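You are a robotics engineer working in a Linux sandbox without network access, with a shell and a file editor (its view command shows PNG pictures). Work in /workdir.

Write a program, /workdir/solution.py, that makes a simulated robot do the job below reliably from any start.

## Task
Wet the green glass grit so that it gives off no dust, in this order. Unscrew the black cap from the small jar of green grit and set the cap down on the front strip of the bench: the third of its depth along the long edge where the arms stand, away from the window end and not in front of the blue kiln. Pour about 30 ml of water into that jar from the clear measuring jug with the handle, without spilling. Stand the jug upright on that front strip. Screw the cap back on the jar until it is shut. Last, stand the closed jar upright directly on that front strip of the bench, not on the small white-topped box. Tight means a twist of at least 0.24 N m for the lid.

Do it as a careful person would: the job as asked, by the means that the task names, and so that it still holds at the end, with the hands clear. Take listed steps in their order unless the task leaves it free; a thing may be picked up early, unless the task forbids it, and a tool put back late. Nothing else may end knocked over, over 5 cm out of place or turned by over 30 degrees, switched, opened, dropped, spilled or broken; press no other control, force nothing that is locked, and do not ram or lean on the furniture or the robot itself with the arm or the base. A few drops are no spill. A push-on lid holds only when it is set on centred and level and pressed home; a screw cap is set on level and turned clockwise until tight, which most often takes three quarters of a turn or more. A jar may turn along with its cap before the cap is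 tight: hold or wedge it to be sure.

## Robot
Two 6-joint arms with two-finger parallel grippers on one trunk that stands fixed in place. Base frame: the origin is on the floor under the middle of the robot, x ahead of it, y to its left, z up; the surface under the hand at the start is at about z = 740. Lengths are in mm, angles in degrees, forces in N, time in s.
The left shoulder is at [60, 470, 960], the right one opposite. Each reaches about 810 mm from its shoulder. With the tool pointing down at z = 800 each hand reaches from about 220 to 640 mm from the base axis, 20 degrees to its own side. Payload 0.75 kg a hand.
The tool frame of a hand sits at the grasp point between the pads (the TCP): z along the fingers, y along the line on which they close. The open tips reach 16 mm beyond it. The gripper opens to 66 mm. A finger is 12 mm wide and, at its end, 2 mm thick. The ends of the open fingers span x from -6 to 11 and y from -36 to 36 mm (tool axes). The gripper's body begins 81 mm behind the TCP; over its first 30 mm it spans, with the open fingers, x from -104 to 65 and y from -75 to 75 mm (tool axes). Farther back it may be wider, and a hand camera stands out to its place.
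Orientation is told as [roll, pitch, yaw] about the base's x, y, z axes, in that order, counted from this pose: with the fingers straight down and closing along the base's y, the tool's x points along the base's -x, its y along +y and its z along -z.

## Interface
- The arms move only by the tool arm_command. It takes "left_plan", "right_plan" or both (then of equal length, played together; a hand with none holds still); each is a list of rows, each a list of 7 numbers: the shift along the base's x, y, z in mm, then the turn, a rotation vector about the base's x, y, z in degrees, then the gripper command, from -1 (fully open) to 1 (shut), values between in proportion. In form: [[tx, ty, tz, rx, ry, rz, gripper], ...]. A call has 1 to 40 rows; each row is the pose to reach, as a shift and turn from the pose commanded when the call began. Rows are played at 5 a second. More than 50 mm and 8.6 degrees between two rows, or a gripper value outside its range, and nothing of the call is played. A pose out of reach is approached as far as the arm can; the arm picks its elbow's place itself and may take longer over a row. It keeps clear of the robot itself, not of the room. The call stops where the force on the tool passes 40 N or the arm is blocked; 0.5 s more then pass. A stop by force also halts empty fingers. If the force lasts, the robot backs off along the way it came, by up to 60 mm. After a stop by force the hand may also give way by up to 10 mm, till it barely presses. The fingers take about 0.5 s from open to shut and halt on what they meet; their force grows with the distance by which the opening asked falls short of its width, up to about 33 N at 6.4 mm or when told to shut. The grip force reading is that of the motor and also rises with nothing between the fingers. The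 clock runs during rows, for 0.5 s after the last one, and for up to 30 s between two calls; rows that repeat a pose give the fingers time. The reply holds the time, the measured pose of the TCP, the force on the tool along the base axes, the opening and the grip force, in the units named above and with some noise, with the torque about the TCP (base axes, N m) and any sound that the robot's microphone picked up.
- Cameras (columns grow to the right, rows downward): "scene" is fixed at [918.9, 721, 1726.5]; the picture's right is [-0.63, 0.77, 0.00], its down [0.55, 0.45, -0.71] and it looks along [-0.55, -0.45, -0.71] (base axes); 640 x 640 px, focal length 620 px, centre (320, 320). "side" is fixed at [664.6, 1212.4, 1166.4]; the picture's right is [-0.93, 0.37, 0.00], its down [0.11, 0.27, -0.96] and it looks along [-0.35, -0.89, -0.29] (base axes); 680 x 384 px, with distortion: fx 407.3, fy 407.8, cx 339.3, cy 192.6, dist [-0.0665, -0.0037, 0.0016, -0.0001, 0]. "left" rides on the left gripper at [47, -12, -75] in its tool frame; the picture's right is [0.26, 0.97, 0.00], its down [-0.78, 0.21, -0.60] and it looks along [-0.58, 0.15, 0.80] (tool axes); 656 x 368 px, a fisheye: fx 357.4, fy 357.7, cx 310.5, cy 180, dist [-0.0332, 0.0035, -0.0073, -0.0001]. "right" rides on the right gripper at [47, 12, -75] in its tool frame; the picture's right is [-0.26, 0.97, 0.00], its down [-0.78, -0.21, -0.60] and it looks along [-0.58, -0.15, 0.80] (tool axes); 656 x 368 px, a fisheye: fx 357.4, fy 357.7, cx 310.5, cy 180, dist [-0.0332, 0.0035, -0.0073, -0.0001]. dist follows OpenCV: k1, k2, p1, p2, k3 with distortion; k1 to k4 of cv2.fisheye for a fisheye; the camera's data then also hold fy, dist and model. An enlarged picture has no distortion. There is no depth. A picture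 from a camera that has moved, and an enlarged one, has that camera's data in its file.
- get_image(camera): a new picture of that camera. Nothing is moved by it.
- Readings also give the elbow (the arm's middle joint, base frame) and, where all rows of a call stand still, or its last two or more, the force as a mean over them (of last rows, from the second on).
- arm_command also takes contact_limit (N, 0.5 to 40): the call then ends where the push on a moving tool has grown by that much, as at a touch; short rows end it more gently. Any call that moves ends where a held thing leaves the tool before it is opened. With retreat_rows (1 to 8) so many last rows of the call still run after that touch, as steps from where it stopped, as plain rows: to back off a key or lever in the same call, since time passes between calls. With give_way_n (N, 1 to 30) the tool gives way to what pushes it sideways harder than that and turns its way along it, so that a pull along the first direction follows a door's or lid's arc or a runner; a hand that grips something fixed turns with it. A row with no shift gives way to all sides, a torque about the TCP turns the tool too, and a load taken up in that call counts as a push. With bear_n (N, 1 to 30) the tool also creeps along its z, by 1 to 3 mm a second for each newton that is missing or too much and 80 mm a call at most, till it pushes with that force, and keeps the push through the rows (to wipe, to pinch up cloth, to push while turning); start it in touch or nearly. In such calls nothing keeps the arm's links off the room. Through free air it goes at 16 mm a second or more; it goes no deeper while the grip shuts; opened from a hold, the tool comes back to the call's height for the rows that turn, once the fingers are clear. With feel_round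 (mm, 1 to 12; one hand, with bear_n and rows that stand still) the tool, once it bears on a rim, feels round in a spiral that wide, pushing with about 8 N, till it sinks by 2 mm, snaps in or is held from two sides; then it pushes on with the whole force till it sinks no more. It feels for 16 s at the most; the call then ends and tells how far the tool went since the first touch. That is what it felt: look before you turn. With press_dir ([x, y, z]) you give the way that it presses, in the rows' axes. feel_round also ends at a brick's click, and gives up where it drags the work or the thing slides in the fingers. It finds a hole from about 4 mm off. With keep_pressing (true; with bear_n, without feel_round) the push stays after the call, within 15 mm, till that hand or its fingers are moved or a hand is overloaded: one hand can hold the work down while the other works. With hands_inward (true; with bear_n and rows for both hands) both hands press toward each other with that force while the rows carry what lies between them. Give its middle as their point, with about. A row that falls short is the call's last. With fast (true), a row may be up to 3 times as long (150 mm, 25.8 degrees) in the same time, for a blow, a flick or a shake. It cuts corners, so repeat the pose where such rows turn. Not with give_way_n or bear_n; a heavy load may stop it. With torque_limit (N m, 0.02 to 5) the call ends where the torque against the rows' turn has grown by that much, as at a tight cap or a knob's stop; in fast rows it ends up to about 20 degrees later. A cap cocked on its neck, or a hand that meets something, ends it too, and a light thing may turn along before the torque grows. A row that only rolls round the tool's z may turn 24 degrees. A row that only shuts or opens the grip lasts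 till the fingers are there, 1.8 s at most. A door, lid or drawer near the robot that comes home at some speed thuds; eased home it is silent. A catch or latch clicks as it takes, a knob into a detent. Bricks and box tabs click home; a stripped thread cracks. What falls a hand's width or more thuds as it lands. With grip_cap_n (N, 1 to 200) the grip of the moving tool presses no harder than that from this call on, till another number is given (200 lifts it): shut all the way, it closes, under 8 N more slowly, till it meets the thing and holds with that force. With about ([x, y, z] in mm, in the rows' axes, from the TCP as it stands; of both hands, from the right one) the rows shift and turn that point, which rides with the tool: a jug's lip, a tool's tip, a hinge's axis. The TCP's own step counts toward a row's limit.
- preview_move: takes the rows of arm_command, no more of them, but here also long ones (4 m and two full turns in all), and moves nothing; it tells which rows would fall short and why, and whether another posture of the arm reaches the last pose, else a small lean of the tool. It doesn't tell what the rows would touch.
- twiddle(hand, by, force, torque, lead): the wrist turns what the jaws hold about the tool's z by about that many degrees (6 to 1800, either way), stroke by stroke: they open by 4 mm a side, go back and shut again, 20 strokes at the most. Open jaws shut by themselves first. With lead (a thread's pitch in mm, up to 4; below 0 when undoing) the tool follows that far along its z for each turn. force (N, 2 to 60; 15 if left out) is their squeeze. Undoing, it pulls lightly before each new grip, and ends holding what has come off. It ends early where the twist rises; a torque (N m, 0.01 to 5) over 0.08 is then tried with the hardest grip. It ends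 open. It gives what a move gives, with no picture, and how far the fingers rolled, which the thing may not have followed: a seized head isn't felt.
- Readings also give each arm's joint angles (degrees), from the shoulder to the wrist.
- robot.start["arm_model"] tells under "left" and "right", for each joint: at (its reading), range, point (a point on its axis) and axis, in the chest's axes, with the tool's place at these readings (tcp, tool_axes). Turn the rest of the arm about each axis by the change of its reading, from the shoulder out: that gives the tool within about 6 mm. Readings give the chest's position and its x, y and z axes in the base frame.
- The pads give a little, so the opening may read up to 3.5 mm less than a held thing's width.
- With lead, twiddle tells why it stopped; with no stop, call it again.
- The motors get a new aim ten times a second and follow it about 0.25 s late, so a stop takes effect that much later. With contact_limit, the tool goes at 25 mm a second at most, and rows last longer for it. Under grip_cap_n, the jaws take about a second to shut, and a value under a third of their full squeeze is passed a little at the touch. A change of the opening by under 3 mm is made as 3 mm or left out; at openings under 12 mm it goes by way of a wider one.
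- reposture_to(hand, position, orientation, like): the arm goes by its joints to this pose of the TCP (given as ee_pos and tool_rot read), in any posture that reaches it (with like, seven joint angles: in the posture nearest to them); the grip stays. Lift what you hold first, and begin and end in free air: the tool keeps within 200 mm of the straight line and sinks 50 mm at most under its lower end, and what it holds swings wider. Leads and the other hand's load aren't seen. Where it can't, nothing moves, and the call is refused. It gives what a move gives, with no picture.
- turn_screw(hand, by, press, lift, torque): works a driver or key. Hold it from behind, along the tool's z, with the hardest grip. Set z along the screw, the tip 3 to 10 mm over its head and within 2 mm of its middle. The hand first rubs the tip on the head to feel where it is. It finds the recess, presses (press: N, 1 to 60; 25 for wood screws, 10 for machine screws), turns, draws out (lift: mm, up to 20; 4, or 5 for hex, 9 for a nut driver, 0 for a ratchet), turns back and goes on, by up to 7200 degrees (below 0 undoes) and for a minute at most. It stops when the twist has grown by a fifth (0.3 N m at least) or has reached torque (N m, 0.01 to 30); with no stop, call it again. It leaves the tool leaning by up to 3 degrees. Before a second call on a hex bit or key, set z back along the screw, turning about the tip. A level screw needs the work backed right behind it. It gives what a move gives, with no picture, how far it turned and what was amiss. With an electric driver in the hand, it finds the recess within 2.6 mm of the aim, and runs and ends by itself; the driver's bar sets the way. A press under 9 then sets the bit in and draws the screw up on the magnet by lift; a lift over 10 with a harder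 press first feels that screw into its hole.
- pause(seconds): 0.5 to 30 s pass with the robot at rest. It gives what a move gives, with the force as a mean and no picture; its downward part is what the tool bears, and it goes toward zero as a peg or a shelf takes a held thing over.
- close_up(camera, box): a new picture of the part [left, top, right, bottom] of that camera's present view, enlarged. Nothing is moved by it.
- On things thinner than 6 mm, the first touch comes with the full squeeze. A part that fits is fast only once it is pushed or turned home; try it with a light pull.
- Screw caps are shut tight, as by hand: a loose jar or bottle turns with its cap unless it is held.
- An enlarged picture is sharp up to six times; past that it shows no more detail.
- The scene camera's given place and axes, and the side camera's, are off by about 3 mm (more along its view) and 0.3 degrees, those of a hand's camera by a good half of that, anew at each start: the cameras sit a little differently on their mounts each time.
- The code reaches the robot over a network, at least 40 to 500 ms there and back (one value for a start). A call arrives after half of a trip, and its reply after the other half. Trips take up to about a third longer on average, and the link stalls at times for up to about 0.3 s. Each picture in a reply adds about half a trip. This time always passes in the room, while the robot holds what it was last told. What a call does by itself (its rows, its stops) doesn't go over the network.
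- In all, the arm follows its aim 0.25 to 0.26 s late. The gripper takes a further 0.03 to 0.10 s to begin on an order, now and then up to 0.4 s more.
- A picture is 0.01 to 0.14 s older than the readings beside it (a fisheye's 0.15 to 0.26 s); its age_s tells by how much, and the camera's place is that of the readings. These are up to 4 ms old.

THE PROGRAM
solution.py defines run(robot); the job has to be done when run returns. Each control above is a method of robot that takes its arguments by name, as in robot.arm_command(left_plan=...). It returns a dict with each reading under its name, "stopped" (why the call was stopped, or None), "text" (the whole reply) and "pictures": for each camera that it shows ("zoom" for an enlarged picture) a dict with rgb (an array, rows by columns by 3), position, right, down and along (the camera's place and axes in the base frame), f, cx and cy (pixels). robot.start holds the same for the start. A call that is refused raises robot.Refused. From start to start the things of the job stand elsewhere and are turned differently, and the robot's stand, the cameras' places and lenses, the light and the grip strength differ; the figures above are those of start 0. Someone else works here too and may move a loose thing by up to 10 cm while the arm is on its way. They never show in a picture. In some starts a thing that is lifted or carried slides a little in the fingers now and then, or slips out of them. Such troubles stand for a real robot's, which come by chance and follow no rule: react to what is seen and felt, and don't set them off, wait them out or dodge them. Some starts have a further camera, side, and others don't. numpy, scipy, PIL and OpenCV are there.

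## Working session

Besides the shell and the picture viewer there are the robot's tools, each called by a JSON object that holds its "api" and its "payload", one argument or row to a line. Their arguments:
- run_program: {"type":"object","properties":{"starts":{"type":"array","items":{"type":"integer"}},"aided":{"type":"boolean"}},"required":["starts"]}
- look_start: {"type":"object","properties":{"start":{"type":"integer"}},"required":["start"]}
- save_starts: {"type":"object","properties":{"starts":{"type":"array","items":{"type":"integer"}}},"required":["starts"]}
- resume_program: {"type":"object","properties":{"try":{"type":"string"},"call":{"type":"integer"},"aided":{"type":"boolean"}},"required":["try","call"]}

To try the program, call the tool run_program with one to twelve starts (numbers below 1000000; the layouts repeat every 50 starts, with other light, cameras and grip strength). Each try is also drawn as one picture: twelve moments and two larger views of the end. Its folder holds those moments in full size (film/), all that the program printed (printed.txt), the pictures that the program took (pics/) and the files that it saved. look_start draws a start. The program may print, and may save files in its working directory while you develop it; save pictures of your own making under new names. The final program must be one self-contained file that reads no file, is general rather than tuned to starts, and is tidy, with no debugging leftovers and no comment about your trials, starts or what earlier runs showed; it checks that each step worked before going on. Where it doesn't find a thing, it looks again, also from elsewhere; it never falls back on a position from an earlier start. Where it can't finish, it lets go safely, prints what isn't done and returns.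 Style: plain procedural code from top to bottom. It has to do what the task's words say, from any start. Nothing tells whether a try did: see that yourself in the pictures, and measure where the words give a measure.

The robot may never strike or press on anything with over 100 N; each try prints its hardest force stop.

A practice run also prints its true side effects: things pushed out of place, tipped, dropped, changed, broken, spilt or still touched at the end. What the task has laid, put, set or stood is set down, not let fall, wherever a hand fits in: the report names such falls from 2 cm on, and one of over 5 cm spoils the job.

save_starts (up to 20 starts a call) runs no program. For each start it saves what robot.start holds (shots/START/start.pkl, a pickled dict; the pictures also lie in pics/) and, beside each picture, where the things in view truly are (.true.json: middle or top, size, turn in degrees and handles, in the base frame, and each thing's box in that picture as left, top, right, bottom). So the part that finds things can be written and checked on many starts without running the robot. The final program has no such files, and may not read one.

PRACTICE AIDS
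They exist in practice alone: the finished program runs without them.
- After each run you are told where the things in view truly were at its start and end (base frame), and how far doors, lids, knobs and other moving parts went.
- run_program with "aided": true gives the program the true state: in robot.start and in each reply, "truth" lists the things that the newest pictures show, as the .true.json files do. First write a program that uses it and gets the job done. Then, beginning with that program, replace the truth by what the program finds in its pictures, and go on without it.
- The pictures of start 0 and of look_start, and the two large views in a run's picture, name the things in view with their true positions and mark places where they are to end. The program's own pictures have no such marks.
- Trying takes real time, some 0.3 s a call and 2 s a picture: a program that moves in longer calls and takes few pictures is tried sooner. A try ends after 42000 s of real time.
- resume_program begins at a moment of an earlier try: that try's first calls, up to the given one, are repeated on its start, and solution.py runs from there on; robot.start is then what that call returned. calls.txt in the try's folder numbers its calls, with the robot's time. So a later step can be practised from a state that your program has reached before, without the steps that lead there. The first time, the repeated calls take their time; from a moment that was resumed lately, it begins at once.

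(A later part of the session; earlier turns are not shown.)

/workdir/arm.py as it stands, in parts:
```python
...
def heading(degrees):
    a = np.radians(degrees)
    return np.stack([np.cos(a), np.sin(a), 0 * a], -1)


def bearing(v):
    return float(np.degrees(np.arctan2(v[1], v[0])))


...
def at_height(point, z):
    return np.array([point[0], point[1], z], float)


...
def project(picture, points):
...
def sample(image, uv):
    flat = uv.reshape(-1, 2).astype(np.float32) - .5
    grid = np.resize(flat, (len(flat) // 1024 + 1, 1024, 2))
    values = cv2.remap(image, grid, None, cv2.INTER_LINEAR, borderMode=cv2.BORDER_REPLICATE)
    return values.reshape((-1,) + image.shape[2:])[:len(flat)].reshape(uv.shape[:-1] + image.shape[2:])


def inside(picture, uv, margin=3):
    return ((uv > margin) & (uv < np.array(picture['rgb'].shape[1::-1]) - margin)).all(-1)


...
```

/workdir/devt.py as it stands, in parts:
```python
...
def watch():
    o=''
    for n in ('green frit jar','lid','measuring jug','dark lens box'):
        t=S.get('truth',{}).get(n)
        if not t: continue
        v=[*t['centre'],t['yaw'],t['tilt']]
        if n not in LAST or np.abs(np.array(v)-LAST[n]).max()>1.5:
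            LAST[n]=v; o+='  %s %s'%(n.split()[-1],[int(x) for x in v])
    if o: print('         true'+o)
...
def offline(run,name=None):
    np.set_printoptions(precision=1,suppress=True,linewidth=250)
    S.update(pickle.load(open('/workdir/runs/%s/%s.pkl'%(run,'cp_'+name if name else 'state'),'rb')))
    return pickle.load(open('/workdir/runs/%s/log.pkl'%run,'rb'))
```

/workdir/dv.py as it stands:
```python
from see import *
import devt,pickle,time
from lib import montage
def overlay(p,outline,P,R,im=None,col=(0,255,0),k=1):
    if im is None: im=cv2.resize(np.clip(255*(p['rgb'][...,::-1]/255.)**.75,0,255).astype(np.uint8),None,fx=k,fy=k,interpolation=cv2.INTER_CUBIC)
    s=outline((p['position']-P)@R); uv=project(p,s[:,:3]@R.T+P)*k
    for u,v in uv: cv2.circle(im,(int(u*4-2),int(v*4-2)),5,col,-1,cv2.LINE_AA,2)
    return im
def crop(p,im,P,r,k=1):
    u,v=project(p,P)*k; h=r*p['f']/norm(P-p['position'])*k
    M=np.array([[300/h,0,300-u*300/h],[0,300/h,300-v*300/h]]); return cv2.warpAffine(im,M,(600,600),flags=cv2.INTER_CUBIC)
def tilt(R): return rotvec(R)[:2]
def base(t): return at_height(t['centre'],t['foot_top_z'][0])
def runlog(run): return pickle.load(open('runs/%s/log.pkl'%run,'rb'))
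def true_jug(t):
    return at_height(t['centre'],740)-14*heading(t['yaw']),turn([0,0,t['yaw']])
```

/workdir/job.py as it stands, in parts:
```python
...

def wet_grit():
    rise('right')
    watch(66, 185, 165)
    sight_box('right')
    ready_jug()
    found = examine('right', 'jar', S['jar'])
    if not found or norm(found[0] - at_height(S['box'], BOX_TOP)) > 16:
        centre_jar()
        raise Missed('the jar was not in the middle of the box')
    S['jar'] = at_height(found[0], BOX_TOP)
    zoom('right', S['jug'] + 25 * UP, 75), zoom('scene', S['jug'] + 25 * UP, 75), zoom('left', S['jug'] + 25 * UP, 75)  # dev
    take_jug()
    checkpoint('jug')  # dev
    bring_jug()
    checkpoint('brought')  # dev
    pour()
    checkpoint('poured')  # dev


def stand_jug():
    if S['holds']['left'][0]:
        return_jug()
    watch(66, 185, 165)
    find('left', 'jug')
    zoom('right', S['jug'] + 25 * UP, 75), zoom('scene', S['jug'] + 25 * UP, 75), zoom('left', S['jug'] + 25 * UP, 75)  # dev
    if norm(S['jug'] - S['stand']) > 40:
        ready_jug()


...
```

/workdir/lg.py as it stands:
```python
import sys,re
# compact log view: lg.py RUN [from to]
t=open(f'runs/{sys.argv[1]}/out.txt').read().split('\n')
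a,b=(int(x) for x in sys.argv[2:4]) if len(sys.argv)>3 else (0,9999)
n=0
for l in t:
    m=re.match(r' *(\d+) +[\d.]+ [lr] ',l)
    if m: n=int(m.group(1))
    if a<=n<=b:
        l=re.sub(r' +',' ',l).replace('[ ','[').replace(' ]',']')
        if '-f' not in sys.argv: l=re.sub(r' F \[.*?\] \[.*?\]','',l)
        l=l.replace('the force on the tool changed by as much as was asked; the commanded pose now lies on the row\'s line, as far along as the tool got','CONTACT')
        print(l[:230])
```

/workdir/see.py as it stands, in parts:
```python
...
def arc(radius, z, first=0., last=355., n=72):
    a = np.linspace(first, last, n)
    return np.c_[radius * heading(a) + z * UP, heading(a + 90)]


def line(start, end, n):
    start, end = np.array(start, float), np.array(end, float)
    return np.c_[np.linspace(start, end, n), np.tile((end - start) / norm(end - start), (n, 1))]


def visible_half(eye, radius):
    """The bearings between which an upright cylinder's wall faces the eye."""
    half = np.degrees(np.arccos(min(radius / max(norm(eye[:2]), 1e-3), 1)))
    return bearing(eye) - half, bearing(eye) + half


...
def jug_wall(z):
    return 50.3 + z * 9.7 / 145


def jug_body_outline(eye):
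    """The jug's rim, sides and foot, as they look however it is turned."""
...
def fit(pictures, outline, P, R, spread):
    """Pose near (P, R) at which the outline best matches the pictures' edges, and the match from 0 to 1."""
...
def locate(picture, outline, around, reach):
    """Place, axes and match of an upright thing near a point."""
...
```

View /workdir/view/a.png

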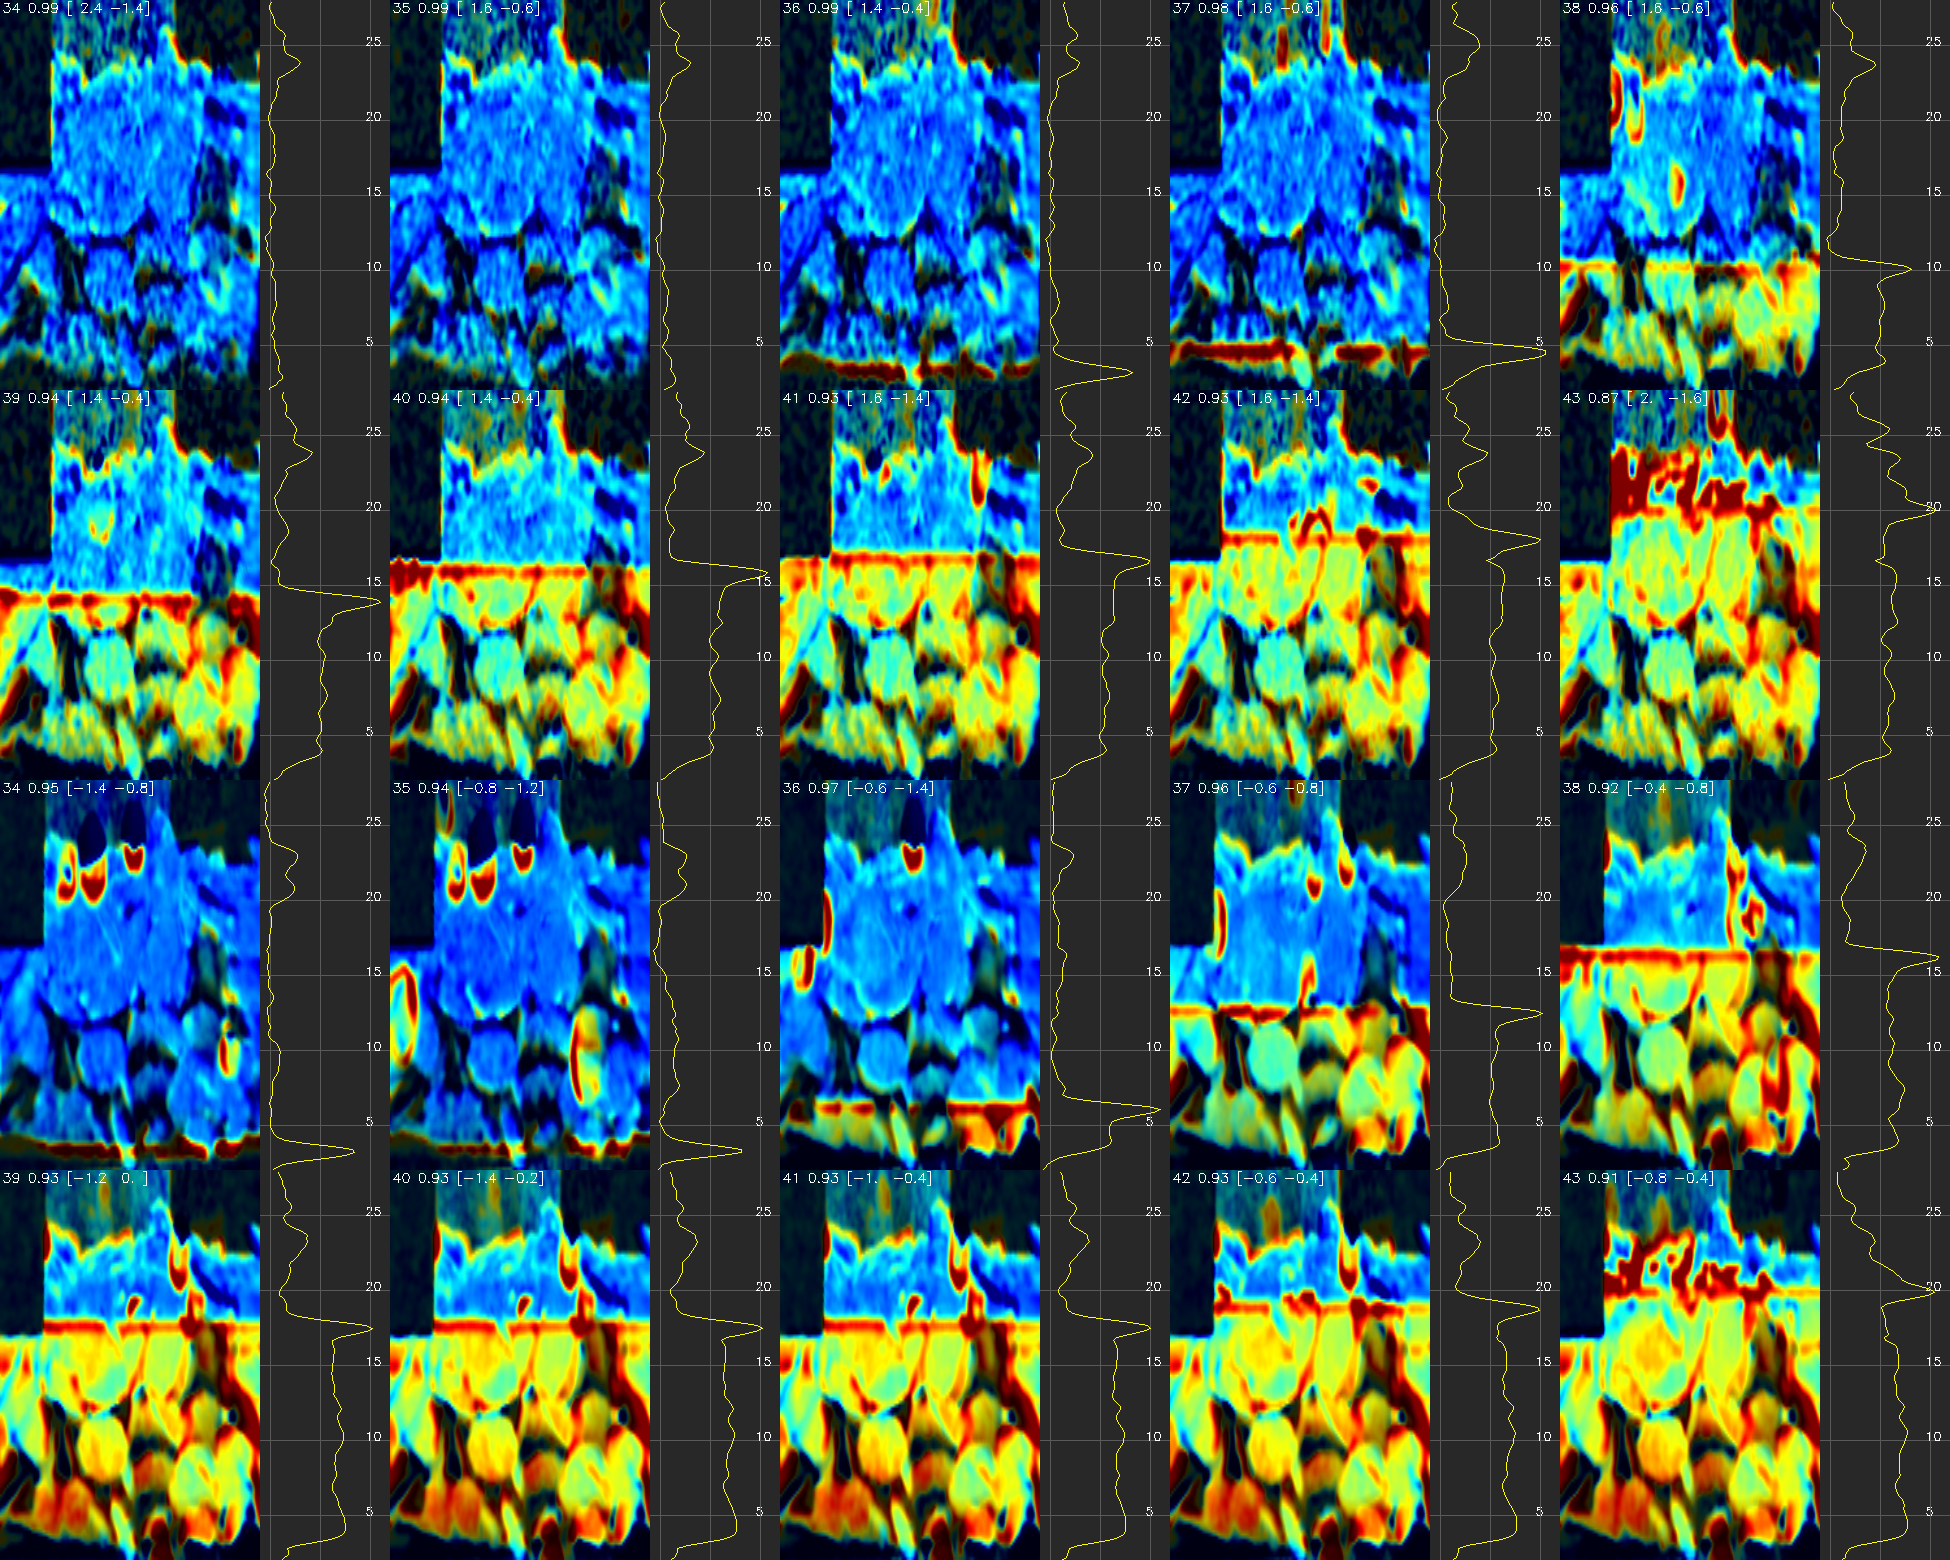

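```bash
cd /workdir && cat > t23.py <<'E'
from dv import *
import sys
ims=[]
for run in sys.argv[1:]:
    L=runlog(run)
    idx=[i for i,e in enumerate(L) if e['tag'] in('wet_grit','stand_jug')]
    for i in idx:
        e=L[i]; p=e['picture']
        if e['camera']=='left_zoom': continue
        P,R=true_jug(e['truth']['measuring jug'])
        P,R,m=locate(p,jug_body_outline,P,12) if 0 else fit([p],lambda eye:np.r_[jug_body_outline(eye),arc(49.8,1,*visible_half(eye,50),40)],P,LEVEL,[4,4,0,0,0,0])
        zs=np.linspace(45,-5,500); an=np.linspace(-75,75,450)
        g=P+(jug_wall(zs)-2.4)[:,None,None]*heading(bearing(p['position']-P)+an)+zs[:,None,None]*UP
        im=sample(p['rgb'],project(p,g))[...,::-1].astype(float); im=np.ascontiguousarray(np.clip(128+2.5*(im-im.mean((0,1))),0,255).astype(np.uint8))
        for z in range(0,45,5):
            v=int((45-z)*10); im[v,::6]=(0,255,255); cv2.putText(im,str(z),(2,v-2),0,.4,(0,255,255),1)
        cv2.putText(im,'%s %s %s %.2f'%(run,e['tag'],e['camera'],m),(30,14),0,.45,(255,255,255),1); ims.append(im)
cv2.imwrite('view/a.png',np.vstack([np.hstack(ims[k:k+4]) for k in range(0,len(ims),4)]))
E
python t23.py 026_start2 026_start4
```

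```text
(no output)
```

View /workdir/view/a.png

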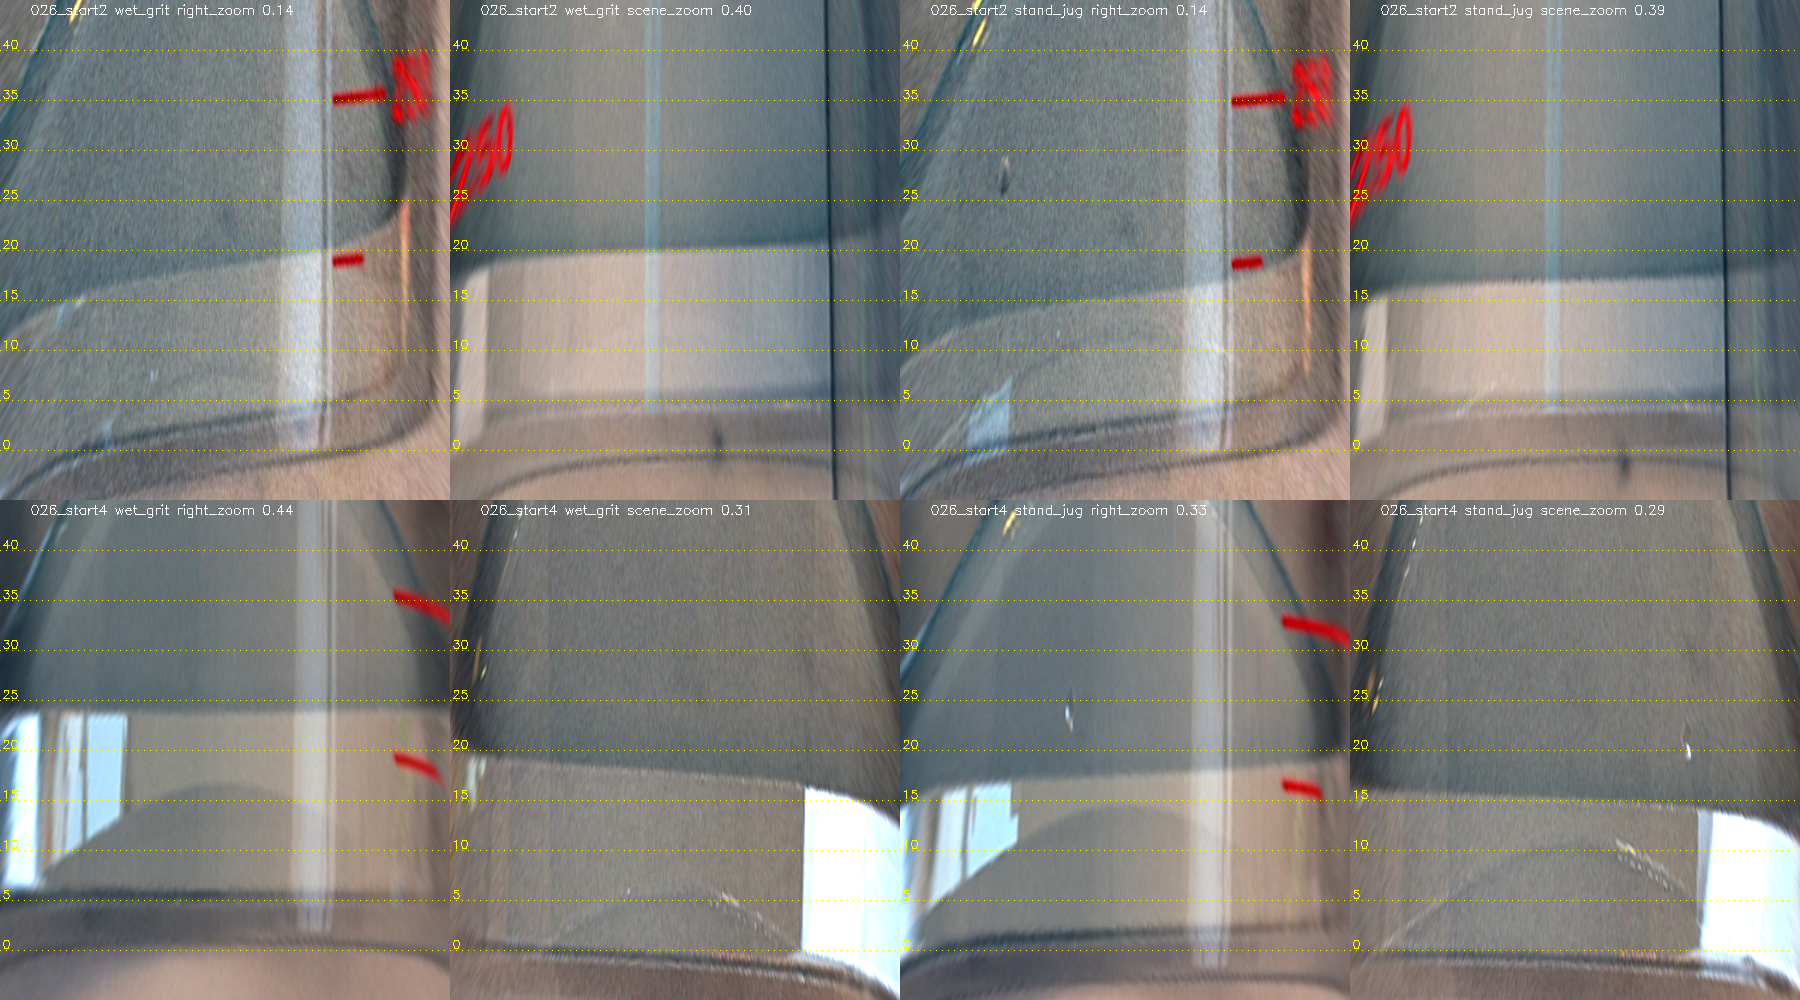

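```bash
cd /workdir && cat > t24.py <<'E'
from dv import *
L=runlog('026_start4')
for k in ('measuring jug','green frit jar','lid'): print(L[-1]['truth'].get(k))
print(L[-1]['truth'].keys())
# static capacity against tilt
z=np.arange(2.9,145,.25); x=np.arange(-75,60,.25); y=np.arange(0,60,.5)+.25
X,Y=np.meshgrid(x,y); r=np.hypot(X,Y); phi=np.degrees(np.arctan2(Y,-X))
def inner(z,phi): 
    s=np.interp(z,[118,124,129,135,140,145],[0,.07,.3,.62,.86,1]); return 47.9+z*9.7/145+12.6*s*np.exp(-(phi/16.5)**2)
for t in (60,64,66,68,69,70,71,72,73,74,75,76,78,80):
    a=np.radians(t); crest=max(-inner(z,0)*np.sin(a)+z*np.cos(a))
    print(t,[round(sum(((r<inner(k,phi))&(X*np.sin(a)+k*np.cos(a)<crest+h)).sum() for k in z[::2])*.25*.5*.5*2/1000) for h in (0,2,4)])
E
python t24.py; python lg.py 026_start2 100 126 | grep tilt; cat runs/026_start4/calls.txt | sed -n 100,104p | cut -c1-300
```

```text
{'name': 'measuring jug', 'centre': [475.0, 227.0, 812.0], 'size': [173.0, 120.0, 145.0], 'yaw': 75.0, 'tilt': 0, 'foot_top_z': [740.0, 885.0], 'handles': [[495.0, 305.0, 820.0]]}
{'name': 'green frit jar', 'centre': [439.0, -192.0, 842.0], 'size': [52.0, 52.0, 73.0], 'yaw': -75.0, 'tilt': 0, 'foot_top_z': [806.0, 879.0]}
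{'name': 'lid', 'centre': [398.0, -122.0, 812.0], 'size': [44.0, 44.0, 13.0], 'yaw': -153.0, 'tilt': 180, 'foot_top_z': [806.0, 819.0]}
dict_keys(['green frit jar', 'bench front strip', 'measuring jug', 'dark lens box', 'ultraviolet lamp slider', 'ultraviolet hand lamp', 'lid'])
60 [261, 286, 312]
64 [201, 223, 248]
66 [173, 195, 218]
68 [147, 168, 190]
69 [134, 155, 177]
70 [123, 142, 164]
71 [111, 130, 151]
72 [100, 119, 139]
73 [89, 107, 127]
74 [79, 96, 116]
75 [69, 86, 105]
76 [60, 76, 94]
78 [43, 58, 74]
80 [29, 43, 58]
 tilt 66.8 66.56 lip [6. 5.4 80.4] level 4.0 t 147.6
 tilt 68.0 67.58 lip [5.5 5.1 80.] level 4.0 t 148.7
 tilt 69.2 69.54 lip [6.2 4.1 80.8] level 4.0 t 149.9
 tilt 70.4 70.43 lip [4.7 6.6 77.4] level 4.0 t 151.0
 tilt 71.6 71.38 lip [6.6 5.9 80.1] level 4.0 t 152.1
 tilt 72.8 73.03 lip [6.5 4.4 80.8] level 5.0 t 153.3
 tilt 73.3 73.1 lip [5.1 4.1 81.7] level 10.4 t 154.4
 tilt 73.3 73.11 lip [5.5 3.8 82.1] level 14.4 t 155.8
 tilt 73.3 73.1 lip [5.7 3.8 82.5] level 16.4 t 157.2
 tilt 73.3 73.1 lip [5.9 3.8 82.8] level 17.0 t 158.6
 tilt 73.8 73.81 lip [5.9 4.2 82.2] level 26.2 t 159.8
 tilt 73.8 69.96 lip [6.9 6.1 79.9] level 26.8 t 163.0
100 141.4 s arm_command
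101 141.4 s close_up
102 142.3 s arm_command
103 142.4 s close_up
104 143.3 s arm_command
```

```bash
cd /workdir && python lg.py 026_start4 125 174 | cut -c1-190 | head -90; python lg.py 026_start4 193 260 | cut -c1-190 | head -90; grep -i refus runs/026_start*/calls.txt | head
```

```text
125 168.8 l move<set_down [491.1 306.5 836.6] q [27.5 40.7 132.2 10. -78.2 0.4] o 6.2
 >> ["stopped in row 13 (left hand): CONTACT"]
 true jug [475, 227, 812, 75, 0]
126 170.2 l fingers<withdraw [491.1 306.6 836.1] q [27.5 40.7 132.1 10.1 -78. -0.9] o 36.2
127 172.4 l move<withdraw [428.9 320.2 852.3] q [31.3 36.2 145.4 13.2 -86.5 1.1] o 36.2
128 173.8 r reposture<watch [488.8 -347.2 968.4] q [6.4 27.2 72.8 21.3 91.6 -113.1] o 65.6
129 175.6 l move<rise [428.5 318.4 1000.3] q [31.7 -3. 147.8 18.3 -51.1 -11.3] o 36.2
130 179.2 l reposture<go [342.8 292.4 1059.3] q [33.3 -2.7 94.1 -3.1 89.7 0.9] o 36.2
 examine left jug [463.8 214. 745.4] [1. -2.3 5.4] 74 0.36
 examine left jug [468.2 213.5 741.] [-4.5 -0.8 1.] 75 0.38
 examine left jug [468.3 213.4 740.6] [-22.4 8.2 0.6] 75 0.38
 examine left jug [366.2 166.8 737.1] [1.5 0.5 -2.9] 153 0.25
 examine scene jug [470.2 219.5 737.9] [3.5 2.2 -2.1] 76 0.45
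138 183.6 l reposture<go [342.1 360.9 1056.6] q [22.7 -7.9 100.3 -3.3 89.8 1.5] o 36.2
 examine left jug [470.1 212.4 739.] [-0.1 -7.1 1.1] 75 0.24
 examine left jug [547.5 267.5 739.5] [-1.7 5. -0.5] 96 0.23
 examine left jug [568.4 248.2 730.6] [-10.8 -8.3 -9.4] 104 0.22
 examine left jug [540.7 268.3 745.8] [15.5 -12.2 5.8] 103 0.23
 examine scene jug [471.6 220.6 736.7] [3.4 3.2 -3.3] 76 0.45
146 189.1 l reposture<go [286.9 270.3 1056.6] q [42.4 -8. 100.5 -3.3 89.6 1.1] o 36.2
 examine left jug [470.3 210.4 739.1] [-1.3 -10.3 2.4] 76 0.33
 examine left jug [501.1 292.5 731.5] [7.5 -1.1 -8.5] 2 0.3
 examine left jug [534.2 281.1 743.5] [-1.4 -0.5 3.5] -5 0.31
 examine left jug [548.1 277.1 735.8] [-14.4 4.5 -4.2] 11 0.25
 examine scene jug [473.1 221.9 735.8] [3.5 3.3 -4.2] 76 0.44
154 194.1 l reposture<go [410.5 258.5 1059.8] q [32.3 12.2 74.8 -3.4 94.3 1.1] o 36.2
 examine left jug [465.2 215.1 744.8] [-7.9 -6.8 9.] 75 0.57
CHECKPOINT stand_jug 158 real 608
159 196.6 l fingers<gape [411.9 258.6 1059.9] q [32.1 12.4 74.5 -3.1 94.3 1.] o 66.0
160 199.5 l reposture<go [363.6 -125.4 988.] q [67.9 34.8 79.6 66.8 -15.4 116.6] o 66.0
 box [0.3 -0.4 0.3 0. -0.2 0.] [19 21 24 24]
 examine left jar [422.5 -198.9 805.9] [1.2 -2.3 -0.1] 0 0.74
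163 202.4 l move<hold_jar [378.6 -146.2 854.9] q [67.4 53.1 72.4 41.7 -20.5 143.7] o 66.0
 examine left jar [421.9 -199.6 807.4] [-0.6 -0.7 1.4] 0 0.47
165 204.0 l move<hold_jar [395.8 -165.5 856.9] q [66.6 57.8 63.4 44.8 -18.6 139.5] o 66.0
166 206.3 l move<hold_jar [417.7 -195. 845.3] q [65.7 68. 44.3 69. -13.1 114.1] o 66.0
167 208.1 l fingers<grip [418.4 -194.6 845.9] q [65.7 68. 44.2 69.1 -13.3 114.3] o 50.0
168 209.6 r reposture<go [428. -362.8 830.8] q [16.8 21.7 107. -1.6 54. -142.6] o 65.6
169 210.6 r move<take_top [433.1 -360.7 794.7] q [17. 25.6 109.2 -2.1 45.3 -142.6] o 65.6
 examine right cap [430.2 -367.8 741.2] [-2. -6.8 1.2] 0 0.86
171 212.1 r move<take_top [429.8 -367.6 789.8] q [16. 25.7 110.4 -1.3 44.1 -143.3] o 65.6
 examine right cap [429.9 -367.7 741.4] [-0.2 0.1 1.4] 0 0.85
173 214.8 r move<take_top [429.4 -367.9 762.3] q [16.1 29.3 111.1 -2. 39.4 -141.9] o 65.6
174 216.7 r fingers<grip [429.5 -367.7 762.3] q [16.2 29.3 111.1 -1.9 39.4 -142.3] o 42.7
 true lid [437, -365, 747, -147, 0]
193 260.5 r fingers<withdraw [419.6 -195.4 897.8] q [37.6 25.3 86.1 -1.7 69. -139.8] o 66.0
 true lid [429, -185, 876, -67, 54]
194 262.8 r move<withdraw [418.9 -195.7 965.6] q [37.6 22.3 77.5 -1.8 81.7 -140.1] o 66.0
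195 264.1 l fingers<withdraw [417.4 -196. 845.9] q [65.8 68.3 43.9 67.7 -13.4 115.3] o 66.0
 true lid [398, -123, 812, -153, 180]
196 266.4 l move<withdraw [379.8 -146.5 865.2] q [67.4 52.2 72.7 40.8 -21.5 144.5] o 66.0
197 268.2 l move<rise [379.1 -144.1 997.2] q [67.4 38.6 70.6 86.4 -14.5 96.7] o 66.0
198 269.5 l travel<reposture [365.4 -131.1 996.3] q [68. 35.3 77.8 67.9 -15.6 116.3] o 66.0
 box [0.3 -0.4 0.9 -0.1 0.2 -0.1] [23 18 14 24]
 examine left jar [420.2 -199.9 806.9] [-3.3 -0.6 1.4] 0 0.41
201 273.9 l reposture<go [305.8 16.1 1070.5] q [62.3 46.2 15.7 -3.1 118.4 1.1] o 66.0
 box [-1.2 0.9 -1. 0.1 -0. 0.] [18 22 14 17]
203 277.1 r reposture<go [330.4 -267. 1045.6] q [36.3 -1.6 95. -1.7 88.7 -4.3] o 66.0
 box [1.7 1.3 2.6 0.1 0.6 -0.3] [20 21 13 24]
205 278.5 r reposture<go [314.5 -279.2 1055.8] q [36.2 -6.1 98.6 -1.7 89. -4.1] o 66.0
 examine right jar [405.5 -208.6 807.7] [-18. -9.3 2.2] 0 0.52
207 280.8 r reposture<go [401.5 -212.8 970.5] q [36.8 16.5 85.8 -2.2 78.9 -3.6] o 66.0
208 281.8 r move<take_top [408. -206. 918.2] q [36.9 20.4 90.1 -2. 69.8 -3.7] o 66.0
 examine right cap [411.3 -203.6 866.7] [5.8 5. -3.8] 0 0.52
210 284.8 r move<take_top [411. -203.6 884.9] q [37. 23.4 92.3 -2.1 64.3 -3.9] o 66.0
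211 286.6 r fingers<grip [410.8 -204.1 884.7] q [37. 23.2 92.6 -2.2 64.1 -3.9] o 33.5
TROUBLE shut_jar the right hand did not get hold of the jar
212 287.9 r fingers<withdraw [410.5 -204.4 885.] q [37. 23.2 92.6 -2.2 64.2 -3.9] o 65.5
213 290.2 r move<withdraw [410.4 -205. 954.5] q [36.9 18.9 85.3 -2.2 76.2 -4.1] o 65.5
214 296.5 l travel<reposture [316.5 -179.8 1012.7] q [70.1 37.8 70.4 61.6 -3.9 108.7] o 64.8
215 298.1 l travel<reposture [351.5 -148.2 1007.2] q [69.2 36. 75.2 66.2 -14. 118.2] o 66.0
 box [-1.2 0.2 -0.6 -0.3 -0.2 0.2] [15 15 8 16]
 examine left jar [410.1 -188.9 802.3] [-1.2 14.7 -3.7] 0 0.41
218 302.6 l reposture<go [305.2 15.7 1068.] q [62.2 46.6 15.3 -2.8 118.5 1.2] o 66.0
 box [0.3 0. 0.3 0.4 0.3 -0.1] [19 22 13 18]
220 304.4 r reposture<go [330.3 -266.4 1046.] q [36.4 -2.5 96.4 -1.8 87.2 -4.1] o 65.5
 box [-0.4 0.4 0.3 -0.1 -0.1 -0.1] [20 20 13 24]
222 305.9 r reposture<go [303.5 -285. 1057.] q [36.5 -8.6 101.1 -1.8 88.8 -4.] o 65.5
 examine right jar [404.8 -208.7 808.2] [-6.6 -5.1 2.2] 0 0.52
224 308.1 r reposture<go [400.8 -212.4 970.2] q [36.7 16.4 85.9 -1.9 78.9 -4.] o 65.5
225 309.2 r move<take_top [407.9 -207.7 918.7] q [36.6 20.3 90.3 -1.9 69.8 -4.1] o 65.5
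 examine right cap [410.7 -203.5 866.7] [6. 5.2 -3.8] 0 0.51
227 312.1 r move<take_top [411.3 -202. 886.2] q [37. 23.5 91.8 -2. 64.7 -3.8] o 65.5
228 313.9 r fingers<grip [410.9 -202.2 885.4] q [37. 23.5 92.1 -2. 64.4 -3.7] o 33.7
 true jar [427, -200, 842, -88, 1]
TROUBLE shut_jar the right hand did not get hold of the jar
229 315.3 r fingers<withdraw [410.3 -202.3 884.4] q [37.1 23.5 92.3 -2. 64.3 -3.7] o 65.7
230 317.5 r move<withdraw [407.4 -203.7 956.6] q [37.2 18.6 85.3 -2.1 76.7 -3.8] o 65.7
231 321.0 l reposture<go [354. -130.8 987.] q [68.9 34.9 79.7 66.1 -15.6 117.8] o 66.0
 box [-0.8 0.1 0.1 -0.1 -0.2 0.2] [17 18 10 24]
 examine left jar [420.5 -199.4 806.] [9.8 4.1 -0.] 0 0.41
234 324.6 l travel<reposture [342. -169.8 988.9] q [63. 40.9 63.8 48.7 17.4 93.1] o 65.9
 >> ['stopped in row 10 (left hand): the force on the tool passed its limit at 40 N (the readings are from after the stop) (hand on the other arm); the commanded pose is now the measured one
 box [0.3 -1.7 2.2 0.2 0.3 -0.1] [19 15 13 24]
236 327.5 r travel<reposture [327.8 -267.5 1055.7] q [36.3 -3.7 95.9 -1.6 87.9 -4.9] o 65.7
 box [-0.8 -0.6 -1. 0.1 -0.2 0.1] [20 14 11 24]
238 329.0 r reposture<go [303.6 -285.7 1056.3] q [36.5 -8.3 100.7 -2. 89.1 -4.2] o 65.7
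 examine right jar [405. -208.3 807.8] [-5.7 -4.8 1.8] 0 0.49
240 332.3 r travel<reposture [400.6 -212.8 977.7] q [36.6 16.2 84.7 -1.8 80.2 -4.6] o 65.5
241 333.3 r move<take_top [407.4 -205.6 934.3] q [36.8 18.8 89.4 -1.8 71. -5.] o 65.5
 examine right cap [410.8 -202.5 866.7] [5.7 5.9 -3.8] 0 0.53
243 336.5 r move<take_top [411. -196.5 897.4] q [37.5 22.2 91.5 -1.8 64.4 -3.6] o 65.9
244 337.9 r move<take_top [408.9 -197.4 889.4] q [37.4 23.2 91.5 -1.4 64.8 -3.8] o 65.7
245 339.1 r move<take_top [409.8 -204.4 880.1] q [36.8 24.4 91.5 -2. 65.3 -4.6] o 65.7
246 340.2 r move<take_top [410. -204.6 880.] q [36.8 24.4 91.5 -2. 65.3 -4.6] o 65.7
247 342.6 r fingers<grip [410.1 -205.2 880.1] q [36.8 24.4 91.6 -2.1 65.3 -4.5] o 0.0
 true jar [439, -192, 842, -75, 0]
TROUBLE shut_jar the right hand did not get hold of the jar
248 344.2 r fingers<withdraw [410. -205.3 880.] q [36.8 24.3 91.6 -2.1 65.3 -4.5] o 65.6
249 346.5 r move<withdraw [407.9 -211.9 926.2] q [36.6 22.8 84.7 -2.8 78.2 -3.1] o 65.8
250 349.2 l travel<reposture [322.8 -150.1 997.] q [72.2 35.1 77.9 70.6 -16.1 112.4] o 66.0
 box [6.8 35. -3.5 -6.7 2.1 -1.6] [3 22 1 22]
 examine left jar [420.3 -182.4 802.6] [9.6 20.1 -3.4] 0 0.31
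253 353.7 l reposture<go [305. 15.9 1070.5] q [62.2 46.6 14.9 -3. 118.6 0.8] o 66.0
 box [1.1 0.4 -1.7 -0.1 0.2 0.] [16 22 14 24]
255 355.6 r reposture<go [331.2 -266.8 1045.5] q [36.5 -1.9 95.5 -2.2 88. -3.8] o 65.6
 box [1.1 0.9 1.8 -0.1 0.3 -0.2] [21 20 13 24]
257 357.1 r reposture<go [304. -284.8 1056.8] q [36.5 -8.4 100.9 -1.9 89.1 -4.2] o 65.6
 examine right jar [431.8 -190.2 809.8] [21.1 12.3 3.8] 0 0.48
TROUBLE shut_jar the jar was not in the middle of the box
Stopped: the jar was not in the middle of the box. Not done: screwing the cap back on; standing the jar on the front strip.
```

```bash
cd /workdir
cat > t25.py <<'E'
from dv import *
import sys
rng=np.random.default_rng(1)
def skirt2(eye):
    first, last = visible_half(eye, 22)
    sides = [line(22.1 * heading(a) + UP, 22.1 * heading(a) + 11 * UP, 10) for a in (first, last)]
    return np.concatenate([arc(22.1, .3, first, last, 50),arc(21.9, 12.3, first, last, 16)] + sides)
ims=[]
for run in ('025_start1','026_start2','026_start4'):
    L=devt.offline(run)
    for i,e in enumerate(L):
        if e['camera']!='left' or e['tag'] not in('cap_gap','measure'): continue
        p=e['picture']; T=e['truth']
        if 'lid' not in T or T['lid']['tilt']>10: continue
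        P,R=e['poses']['left']; foot=at_height(P+(7 if run[:3]=='026' else 3)*R[:,2],807)
        foot,_,mc=fit([p],near_collar_outline,foot,LEVEL,[2.5,2.5,1.2,0,0,0])
        tg=np.array(T['lid']['centre'])-[0,0,6.5]-base(T['green frit jar'])+[0,0,1.5]
        print(run,i,'true',tg,'collar %.2f'%mc,foot)
        for o in (skirt_outline,skirt2):
            res=[]
            for k in range(4):
                g=tg+rng.normal(size=3)*[3,3,1.2]
                r,_,m=fit([p],o,foot+g,LEVEL,[3.5,3.5,1.2,0,0,0])
                sh=o(p['position']-r); fr=inside(p,project(p,sh[:,:3]+r)).mean()
                res.append('%s %.2f/%.2f'%(r-foot-tg,m,fr))
            print('    ',*res,sep=' | ')
E
time python t25.py
```

```text
025_start1 10 true [ 1. -3. 78.] collar 0.77 [ 434.7 -157.9  808.8]
     | [-1.3  1.  -1.9] 0.73/0.86 | [-1.3  1.1 -1.9] 0.73/0.86 | [-1.3  1.  -1.9] 0.73/0.86 | [-1.3  1.1 -1.9] 0.73/0.86
     | [-1.3  1.  -1.9] 0.63/0.81 | [-1.3  1.  -1.9] 0.64/0.81 | [-1.3  1.  -1.9] 0.63/0.81 | [-1.4  1.1 -1.8] 0.64/0.81
025_start1 54 true [-4. -1. 78.] collar 0.72 [ 432.9 -156.8  806.5]
     | [ 0.4  0.  -0.2] 0.62/0.89 | [ 0.4 -0.  -0.3] 0.62/0.89 | [ 0.4 -0.  -0.3] 0.62/0.89 | [ 0.4 -0.  -0.3] 0.62/0.89
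     | [ 0.5  0.1 -0.2] 0.58/0.85 | [ 0.5  0.1 -0.2] 0.58/0.85 | [ 0.5  0.1 -0.2] 0.58/0.85 | [ 0.5  0.  -0.2] 0.58/0.85
025_start1 55 true [-2.  1. 76.] collar 0.73 [ 432.9 -156.8  806.5]
     | [ 1.  -0.8 -1.5] 0.65/0.91 | [ 0.9 -0.7 -1.4] 0.65/0.91 | [  2.8 -11.5   3.7] 0.38/0.74 | [ 0.9 -0.7 -1.4] 0.65/0.91
     | [ 1.  -0.8 -1.5] 0.62/0.88 | [ 0.9 -0.7 -1.4] 0.62/0.88 | [ 1.  -0.8 -1.5] 0.62/0.88 | [ 1.  -0.8 -1.4] 0.62/0.88
025_start1 56 true [ 0.  1. 75.] collar 0.73 [ 433.1 -156.9  806.3]
     | [ 0.2 -0.1 -0.8] 0.65/0.93 | [ 0.2 -0.1 -0.8] 0.65/0.93 | [ 0.2 -0.  -0.8] 0.65/0.93 | [ 0.2 -0.1 -0.8] 0.65/0.93
     | [ 0.2 -0.3 -1.1] 0.63/0.90 | [ 0.2 -0.3 -1.1] 0.63/0.90 | [ 0.2 -0.3 -1.1] 0.63/0.90 | [ 0.2 -0.3 -1.1] 0.63/0.90
025_start1 57 true [-1.  0. 68.] collar 0.65 [ 432.4 -157.2  806. ]
     | [ 0.3  1.5 -4.8] 0.60/1.00 | [ 0.7 -0.3 -0.6] 0.59/1.00 | [ 1.1 -0.7 -1.2] 0.58/1.00 | [ 0.3  1.4 -4.9] 0.61/1.00
     | [0.5 0.2 0.3] 0.60/0.99 | [0.5 0.2 0.3] 0.60/0.99 | [0.5 0.2 0.3] 0.60/0.99 | [0.5 0.2 0.3] 0.60/0.99
025_start1 58 true [ 0.  0. 67.] collar 0.64 [ 431.7 -158.3  805.2]
     | [-0.   0.9 -6. ] 0.72/1.00 | [-0.5  1.3 -4.2] 0.65/1.00 | [-0.6  1.4 -4. ] 0.64/1.00 | [-1.2  2.2 -2.4] 0.57/1.00
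     | [0.1 0.9 0.6] 0.62/0.99 | [0.1 0.9 0.6] 0.62/0.99 | [0.1 0.9 0.6] 0.62/0.99 | [0.1 0.9 0.6] 0.62/0.99
026_start2 9 true [ 0.  0. 65.] collar 0.58 [ 370.1 -159.9  804.4]
     | [-1.7 -1.5 -3.2] 0.59/1.00 | [-1.5 -2.1 -4.4] 0.61/1.00 | [-1.5 -2.2 -4.2] 0.61/1.00 | [-2.   2.2 -1.1] 0.73/1.00
     | [-1.8  0.2 -1.9] 0.45/0.99 | [-1.8  0.2 -1.8] 0.45/0.99 | [-1.8  0.2 -1.8] 0.45/0.99 | [-1.9  1.8  0.1] 0.50/0.98
026_start2 11 true [ 0.  0. 81.] collar 0.68 [ 367.3 -160.1  807.5]
     | [ 0.5 -0.9 -2. ] 0.47/0.69 | [ 0.5 -1.  -2. ] 0.47/0.69 | [-0.6  2.4  0.2] 0.52/0.67 | [-0.3  0.5 -0.9] 0.50/0.69
     | [-0.3  0.7 -0.9] 0.41/0.60 | [-0.3  0.7 -0.8] 0.41/0.60 | [-0.6  2.6  0.3] 0.42/0.56 | [-0.3  0.8 -0.8] 0.41/0.60
026_start2 56 true [-2.  1. 90.] collar 0.66 [ 367.7 -160.1  806.5]
     | [ 0.2 -1.7 -1.3] 0.32/0.41 | [ 0.3 -1.8 -1.4] 0.32/0.41 | [ 0.1  0.6 -0.6] 0.33/0.41 | [ 0.2 -0.9 -1.1] 0.32/0.41
     | [ 0.5 -3.9 -2.1] 0.25/0.36 | [ 0.1  0.  -0.7] 0.26/0.34 | [ 0.4 -2.9 -1.8] 0.25/0.35 | [ 0.6 -4.1 -2.2] 0.25/0.36
026_start2 57 true [ 1.  4. 80.] collar 0.71 [ 367.5 -159.   807.4]
     | [-0.1 -0.5 -0.7] 0.58/0.73 | [ 0.1 -1.2 -1.3] 0.57/0.74 | [-0.1 -0.6 -0.8] 0.58/0.73 | [-0.1 -0.4 -0.7] 0.58/0.73
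     | [-0.  -0.8 -1. ] 0.49/0.65 | [-0.1 -0.3 -0.6] 0.49/0.65 | [-0.1 -0.3 -0.6] 0.49/0.65 | [-0.1 -0.3 -0.6] 0.49/0.65
026_start2 58 true [-1.  0. 68.] collar 0.68 [ 365.9 -159.2  806.9]
     | [ 0.9 -0.4 -0.7] 0.67/0.93 | [ 1.  -0.4 -3.7] 0.45/0.97 | [ 0.9 -0.1 -3.4] 0.45/0.97 | [ 0.8  0.1 -3.1] 0.43/0.97
     | [ 1.  -0.4 -0.7] 0.62/0.91 | [ 0.9 -0.3 -0.6] 0.62/0.91 | [ 1.  -0.4 -0.7] 0.62/0.91 | [ 0.9 -0.4 -0.7] 0.62/0.91
026_start4 9 true [ 0.  0. 65.] collar 0.52 [ 424.1 -199.8  804.5]
     | [-1.9  1.8 -2.4] 0.78/1.00 | [-1.9  1.8 -2.4] 0.78/1.00 | [-1.9  1.6 -2.7] 0.77/1.00 | [ 0.2  0.3 -3.9] 0.57/1.00
     | [-2.1  2.1 -1.9] 0.65/1.00 | [-2.1  2.1 -2. ] 0.65/1.00 | [-2.   2.  -2.1] 0.65/1.00 | [-2.1  2.1 -2. ] 0.65/1.00
026_start4 11 true [-2.  0. 77.] collar 0.70 [ 421.  -198.1  807.1]
     | [ 0.5 -0.1 -0.8] 0.65/0.84 | [ 0.5 -0.1 -0.9] 0.65/0.84 | [ 0.5 -0.1 -0.8] 0.65/0.84 | [ 0.5 -0.1 -0.8] 0.65/0.84
     | [ 0.5 -0.  -0.8] 0.57/0.79 | [ 0.5  0.  -0.8] 0.57/0.79 | [ 0.5 -0.  -0.8] 0.57/0.79 | [ 0.5 -0.  -0.8] 0.57/0.79
026_start4 76 true [ 1.  5. 90.] collar 0.73 [ 422.9 -197.6  807.7]
     | [ 0.9 -5.  -1.9] 0.27/0.37 | [ 0.8 -4.7 -1.8] 0.27/0.37 | [ 0.8 -4.4 -1.7] 0.28/0.37 | [ 0.9 -5.  -1.9] 0.27/0.37
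     | [ 1.7 -8.6 -3.1] 0.22/0.30 | [ 0.3 -2.4 -1. ] 0.23/0.29 | [ 0.8 -4.7 -1.8] 0.22/0.30 | [ 0.9 -4.8 -1.8] 0.22/0.30
026_start4 77 true [-1. 10. 79.] collar 0.67 [ 423.3 -198.8  806.2]
     | [-1.1 -0.6  0.3] 0.69/0.86 | [-1.1 -0.6  0.3] 0.70/0.86 | [-1.1 -0.6  0.2] 0.70/0.86 | [-1.1 -0.6  0.2] 0.70/0.86
     | [-1.1 -0.6  0.3] 0.63/0.80 | [-1.1 -0.5  0.3] 0.63/0.80 | [-1.1 -0.6  0.3] 0.63/0.80 | [-1.  -0.6  0.2] 0.63/0.80
026_start4 78 true [-3.  7. 75.] collar 0.69 [ 423.5 -199.3  805.5]
     | [-0.8  0.5  1.2] 0.66/0.90 | [-0.8  0.5  1.2] 0.66/0.90 | [-0.8  0.6  1.2] 0.65/0.90 | [-0.7  0.4  1. ] 0.65/0.90
     | [-0.8  0.6  1.3] 0.61/0.86 | [-0.8  0.6  1.3] 0.61/0.86 | [-0.8  0.6  1.3] 0.61/0.86 | [-0.8  0.6  1.3] 0.61/0.86
real	0m11.506s
user	0m8.201s
sys	0m3.235s
```

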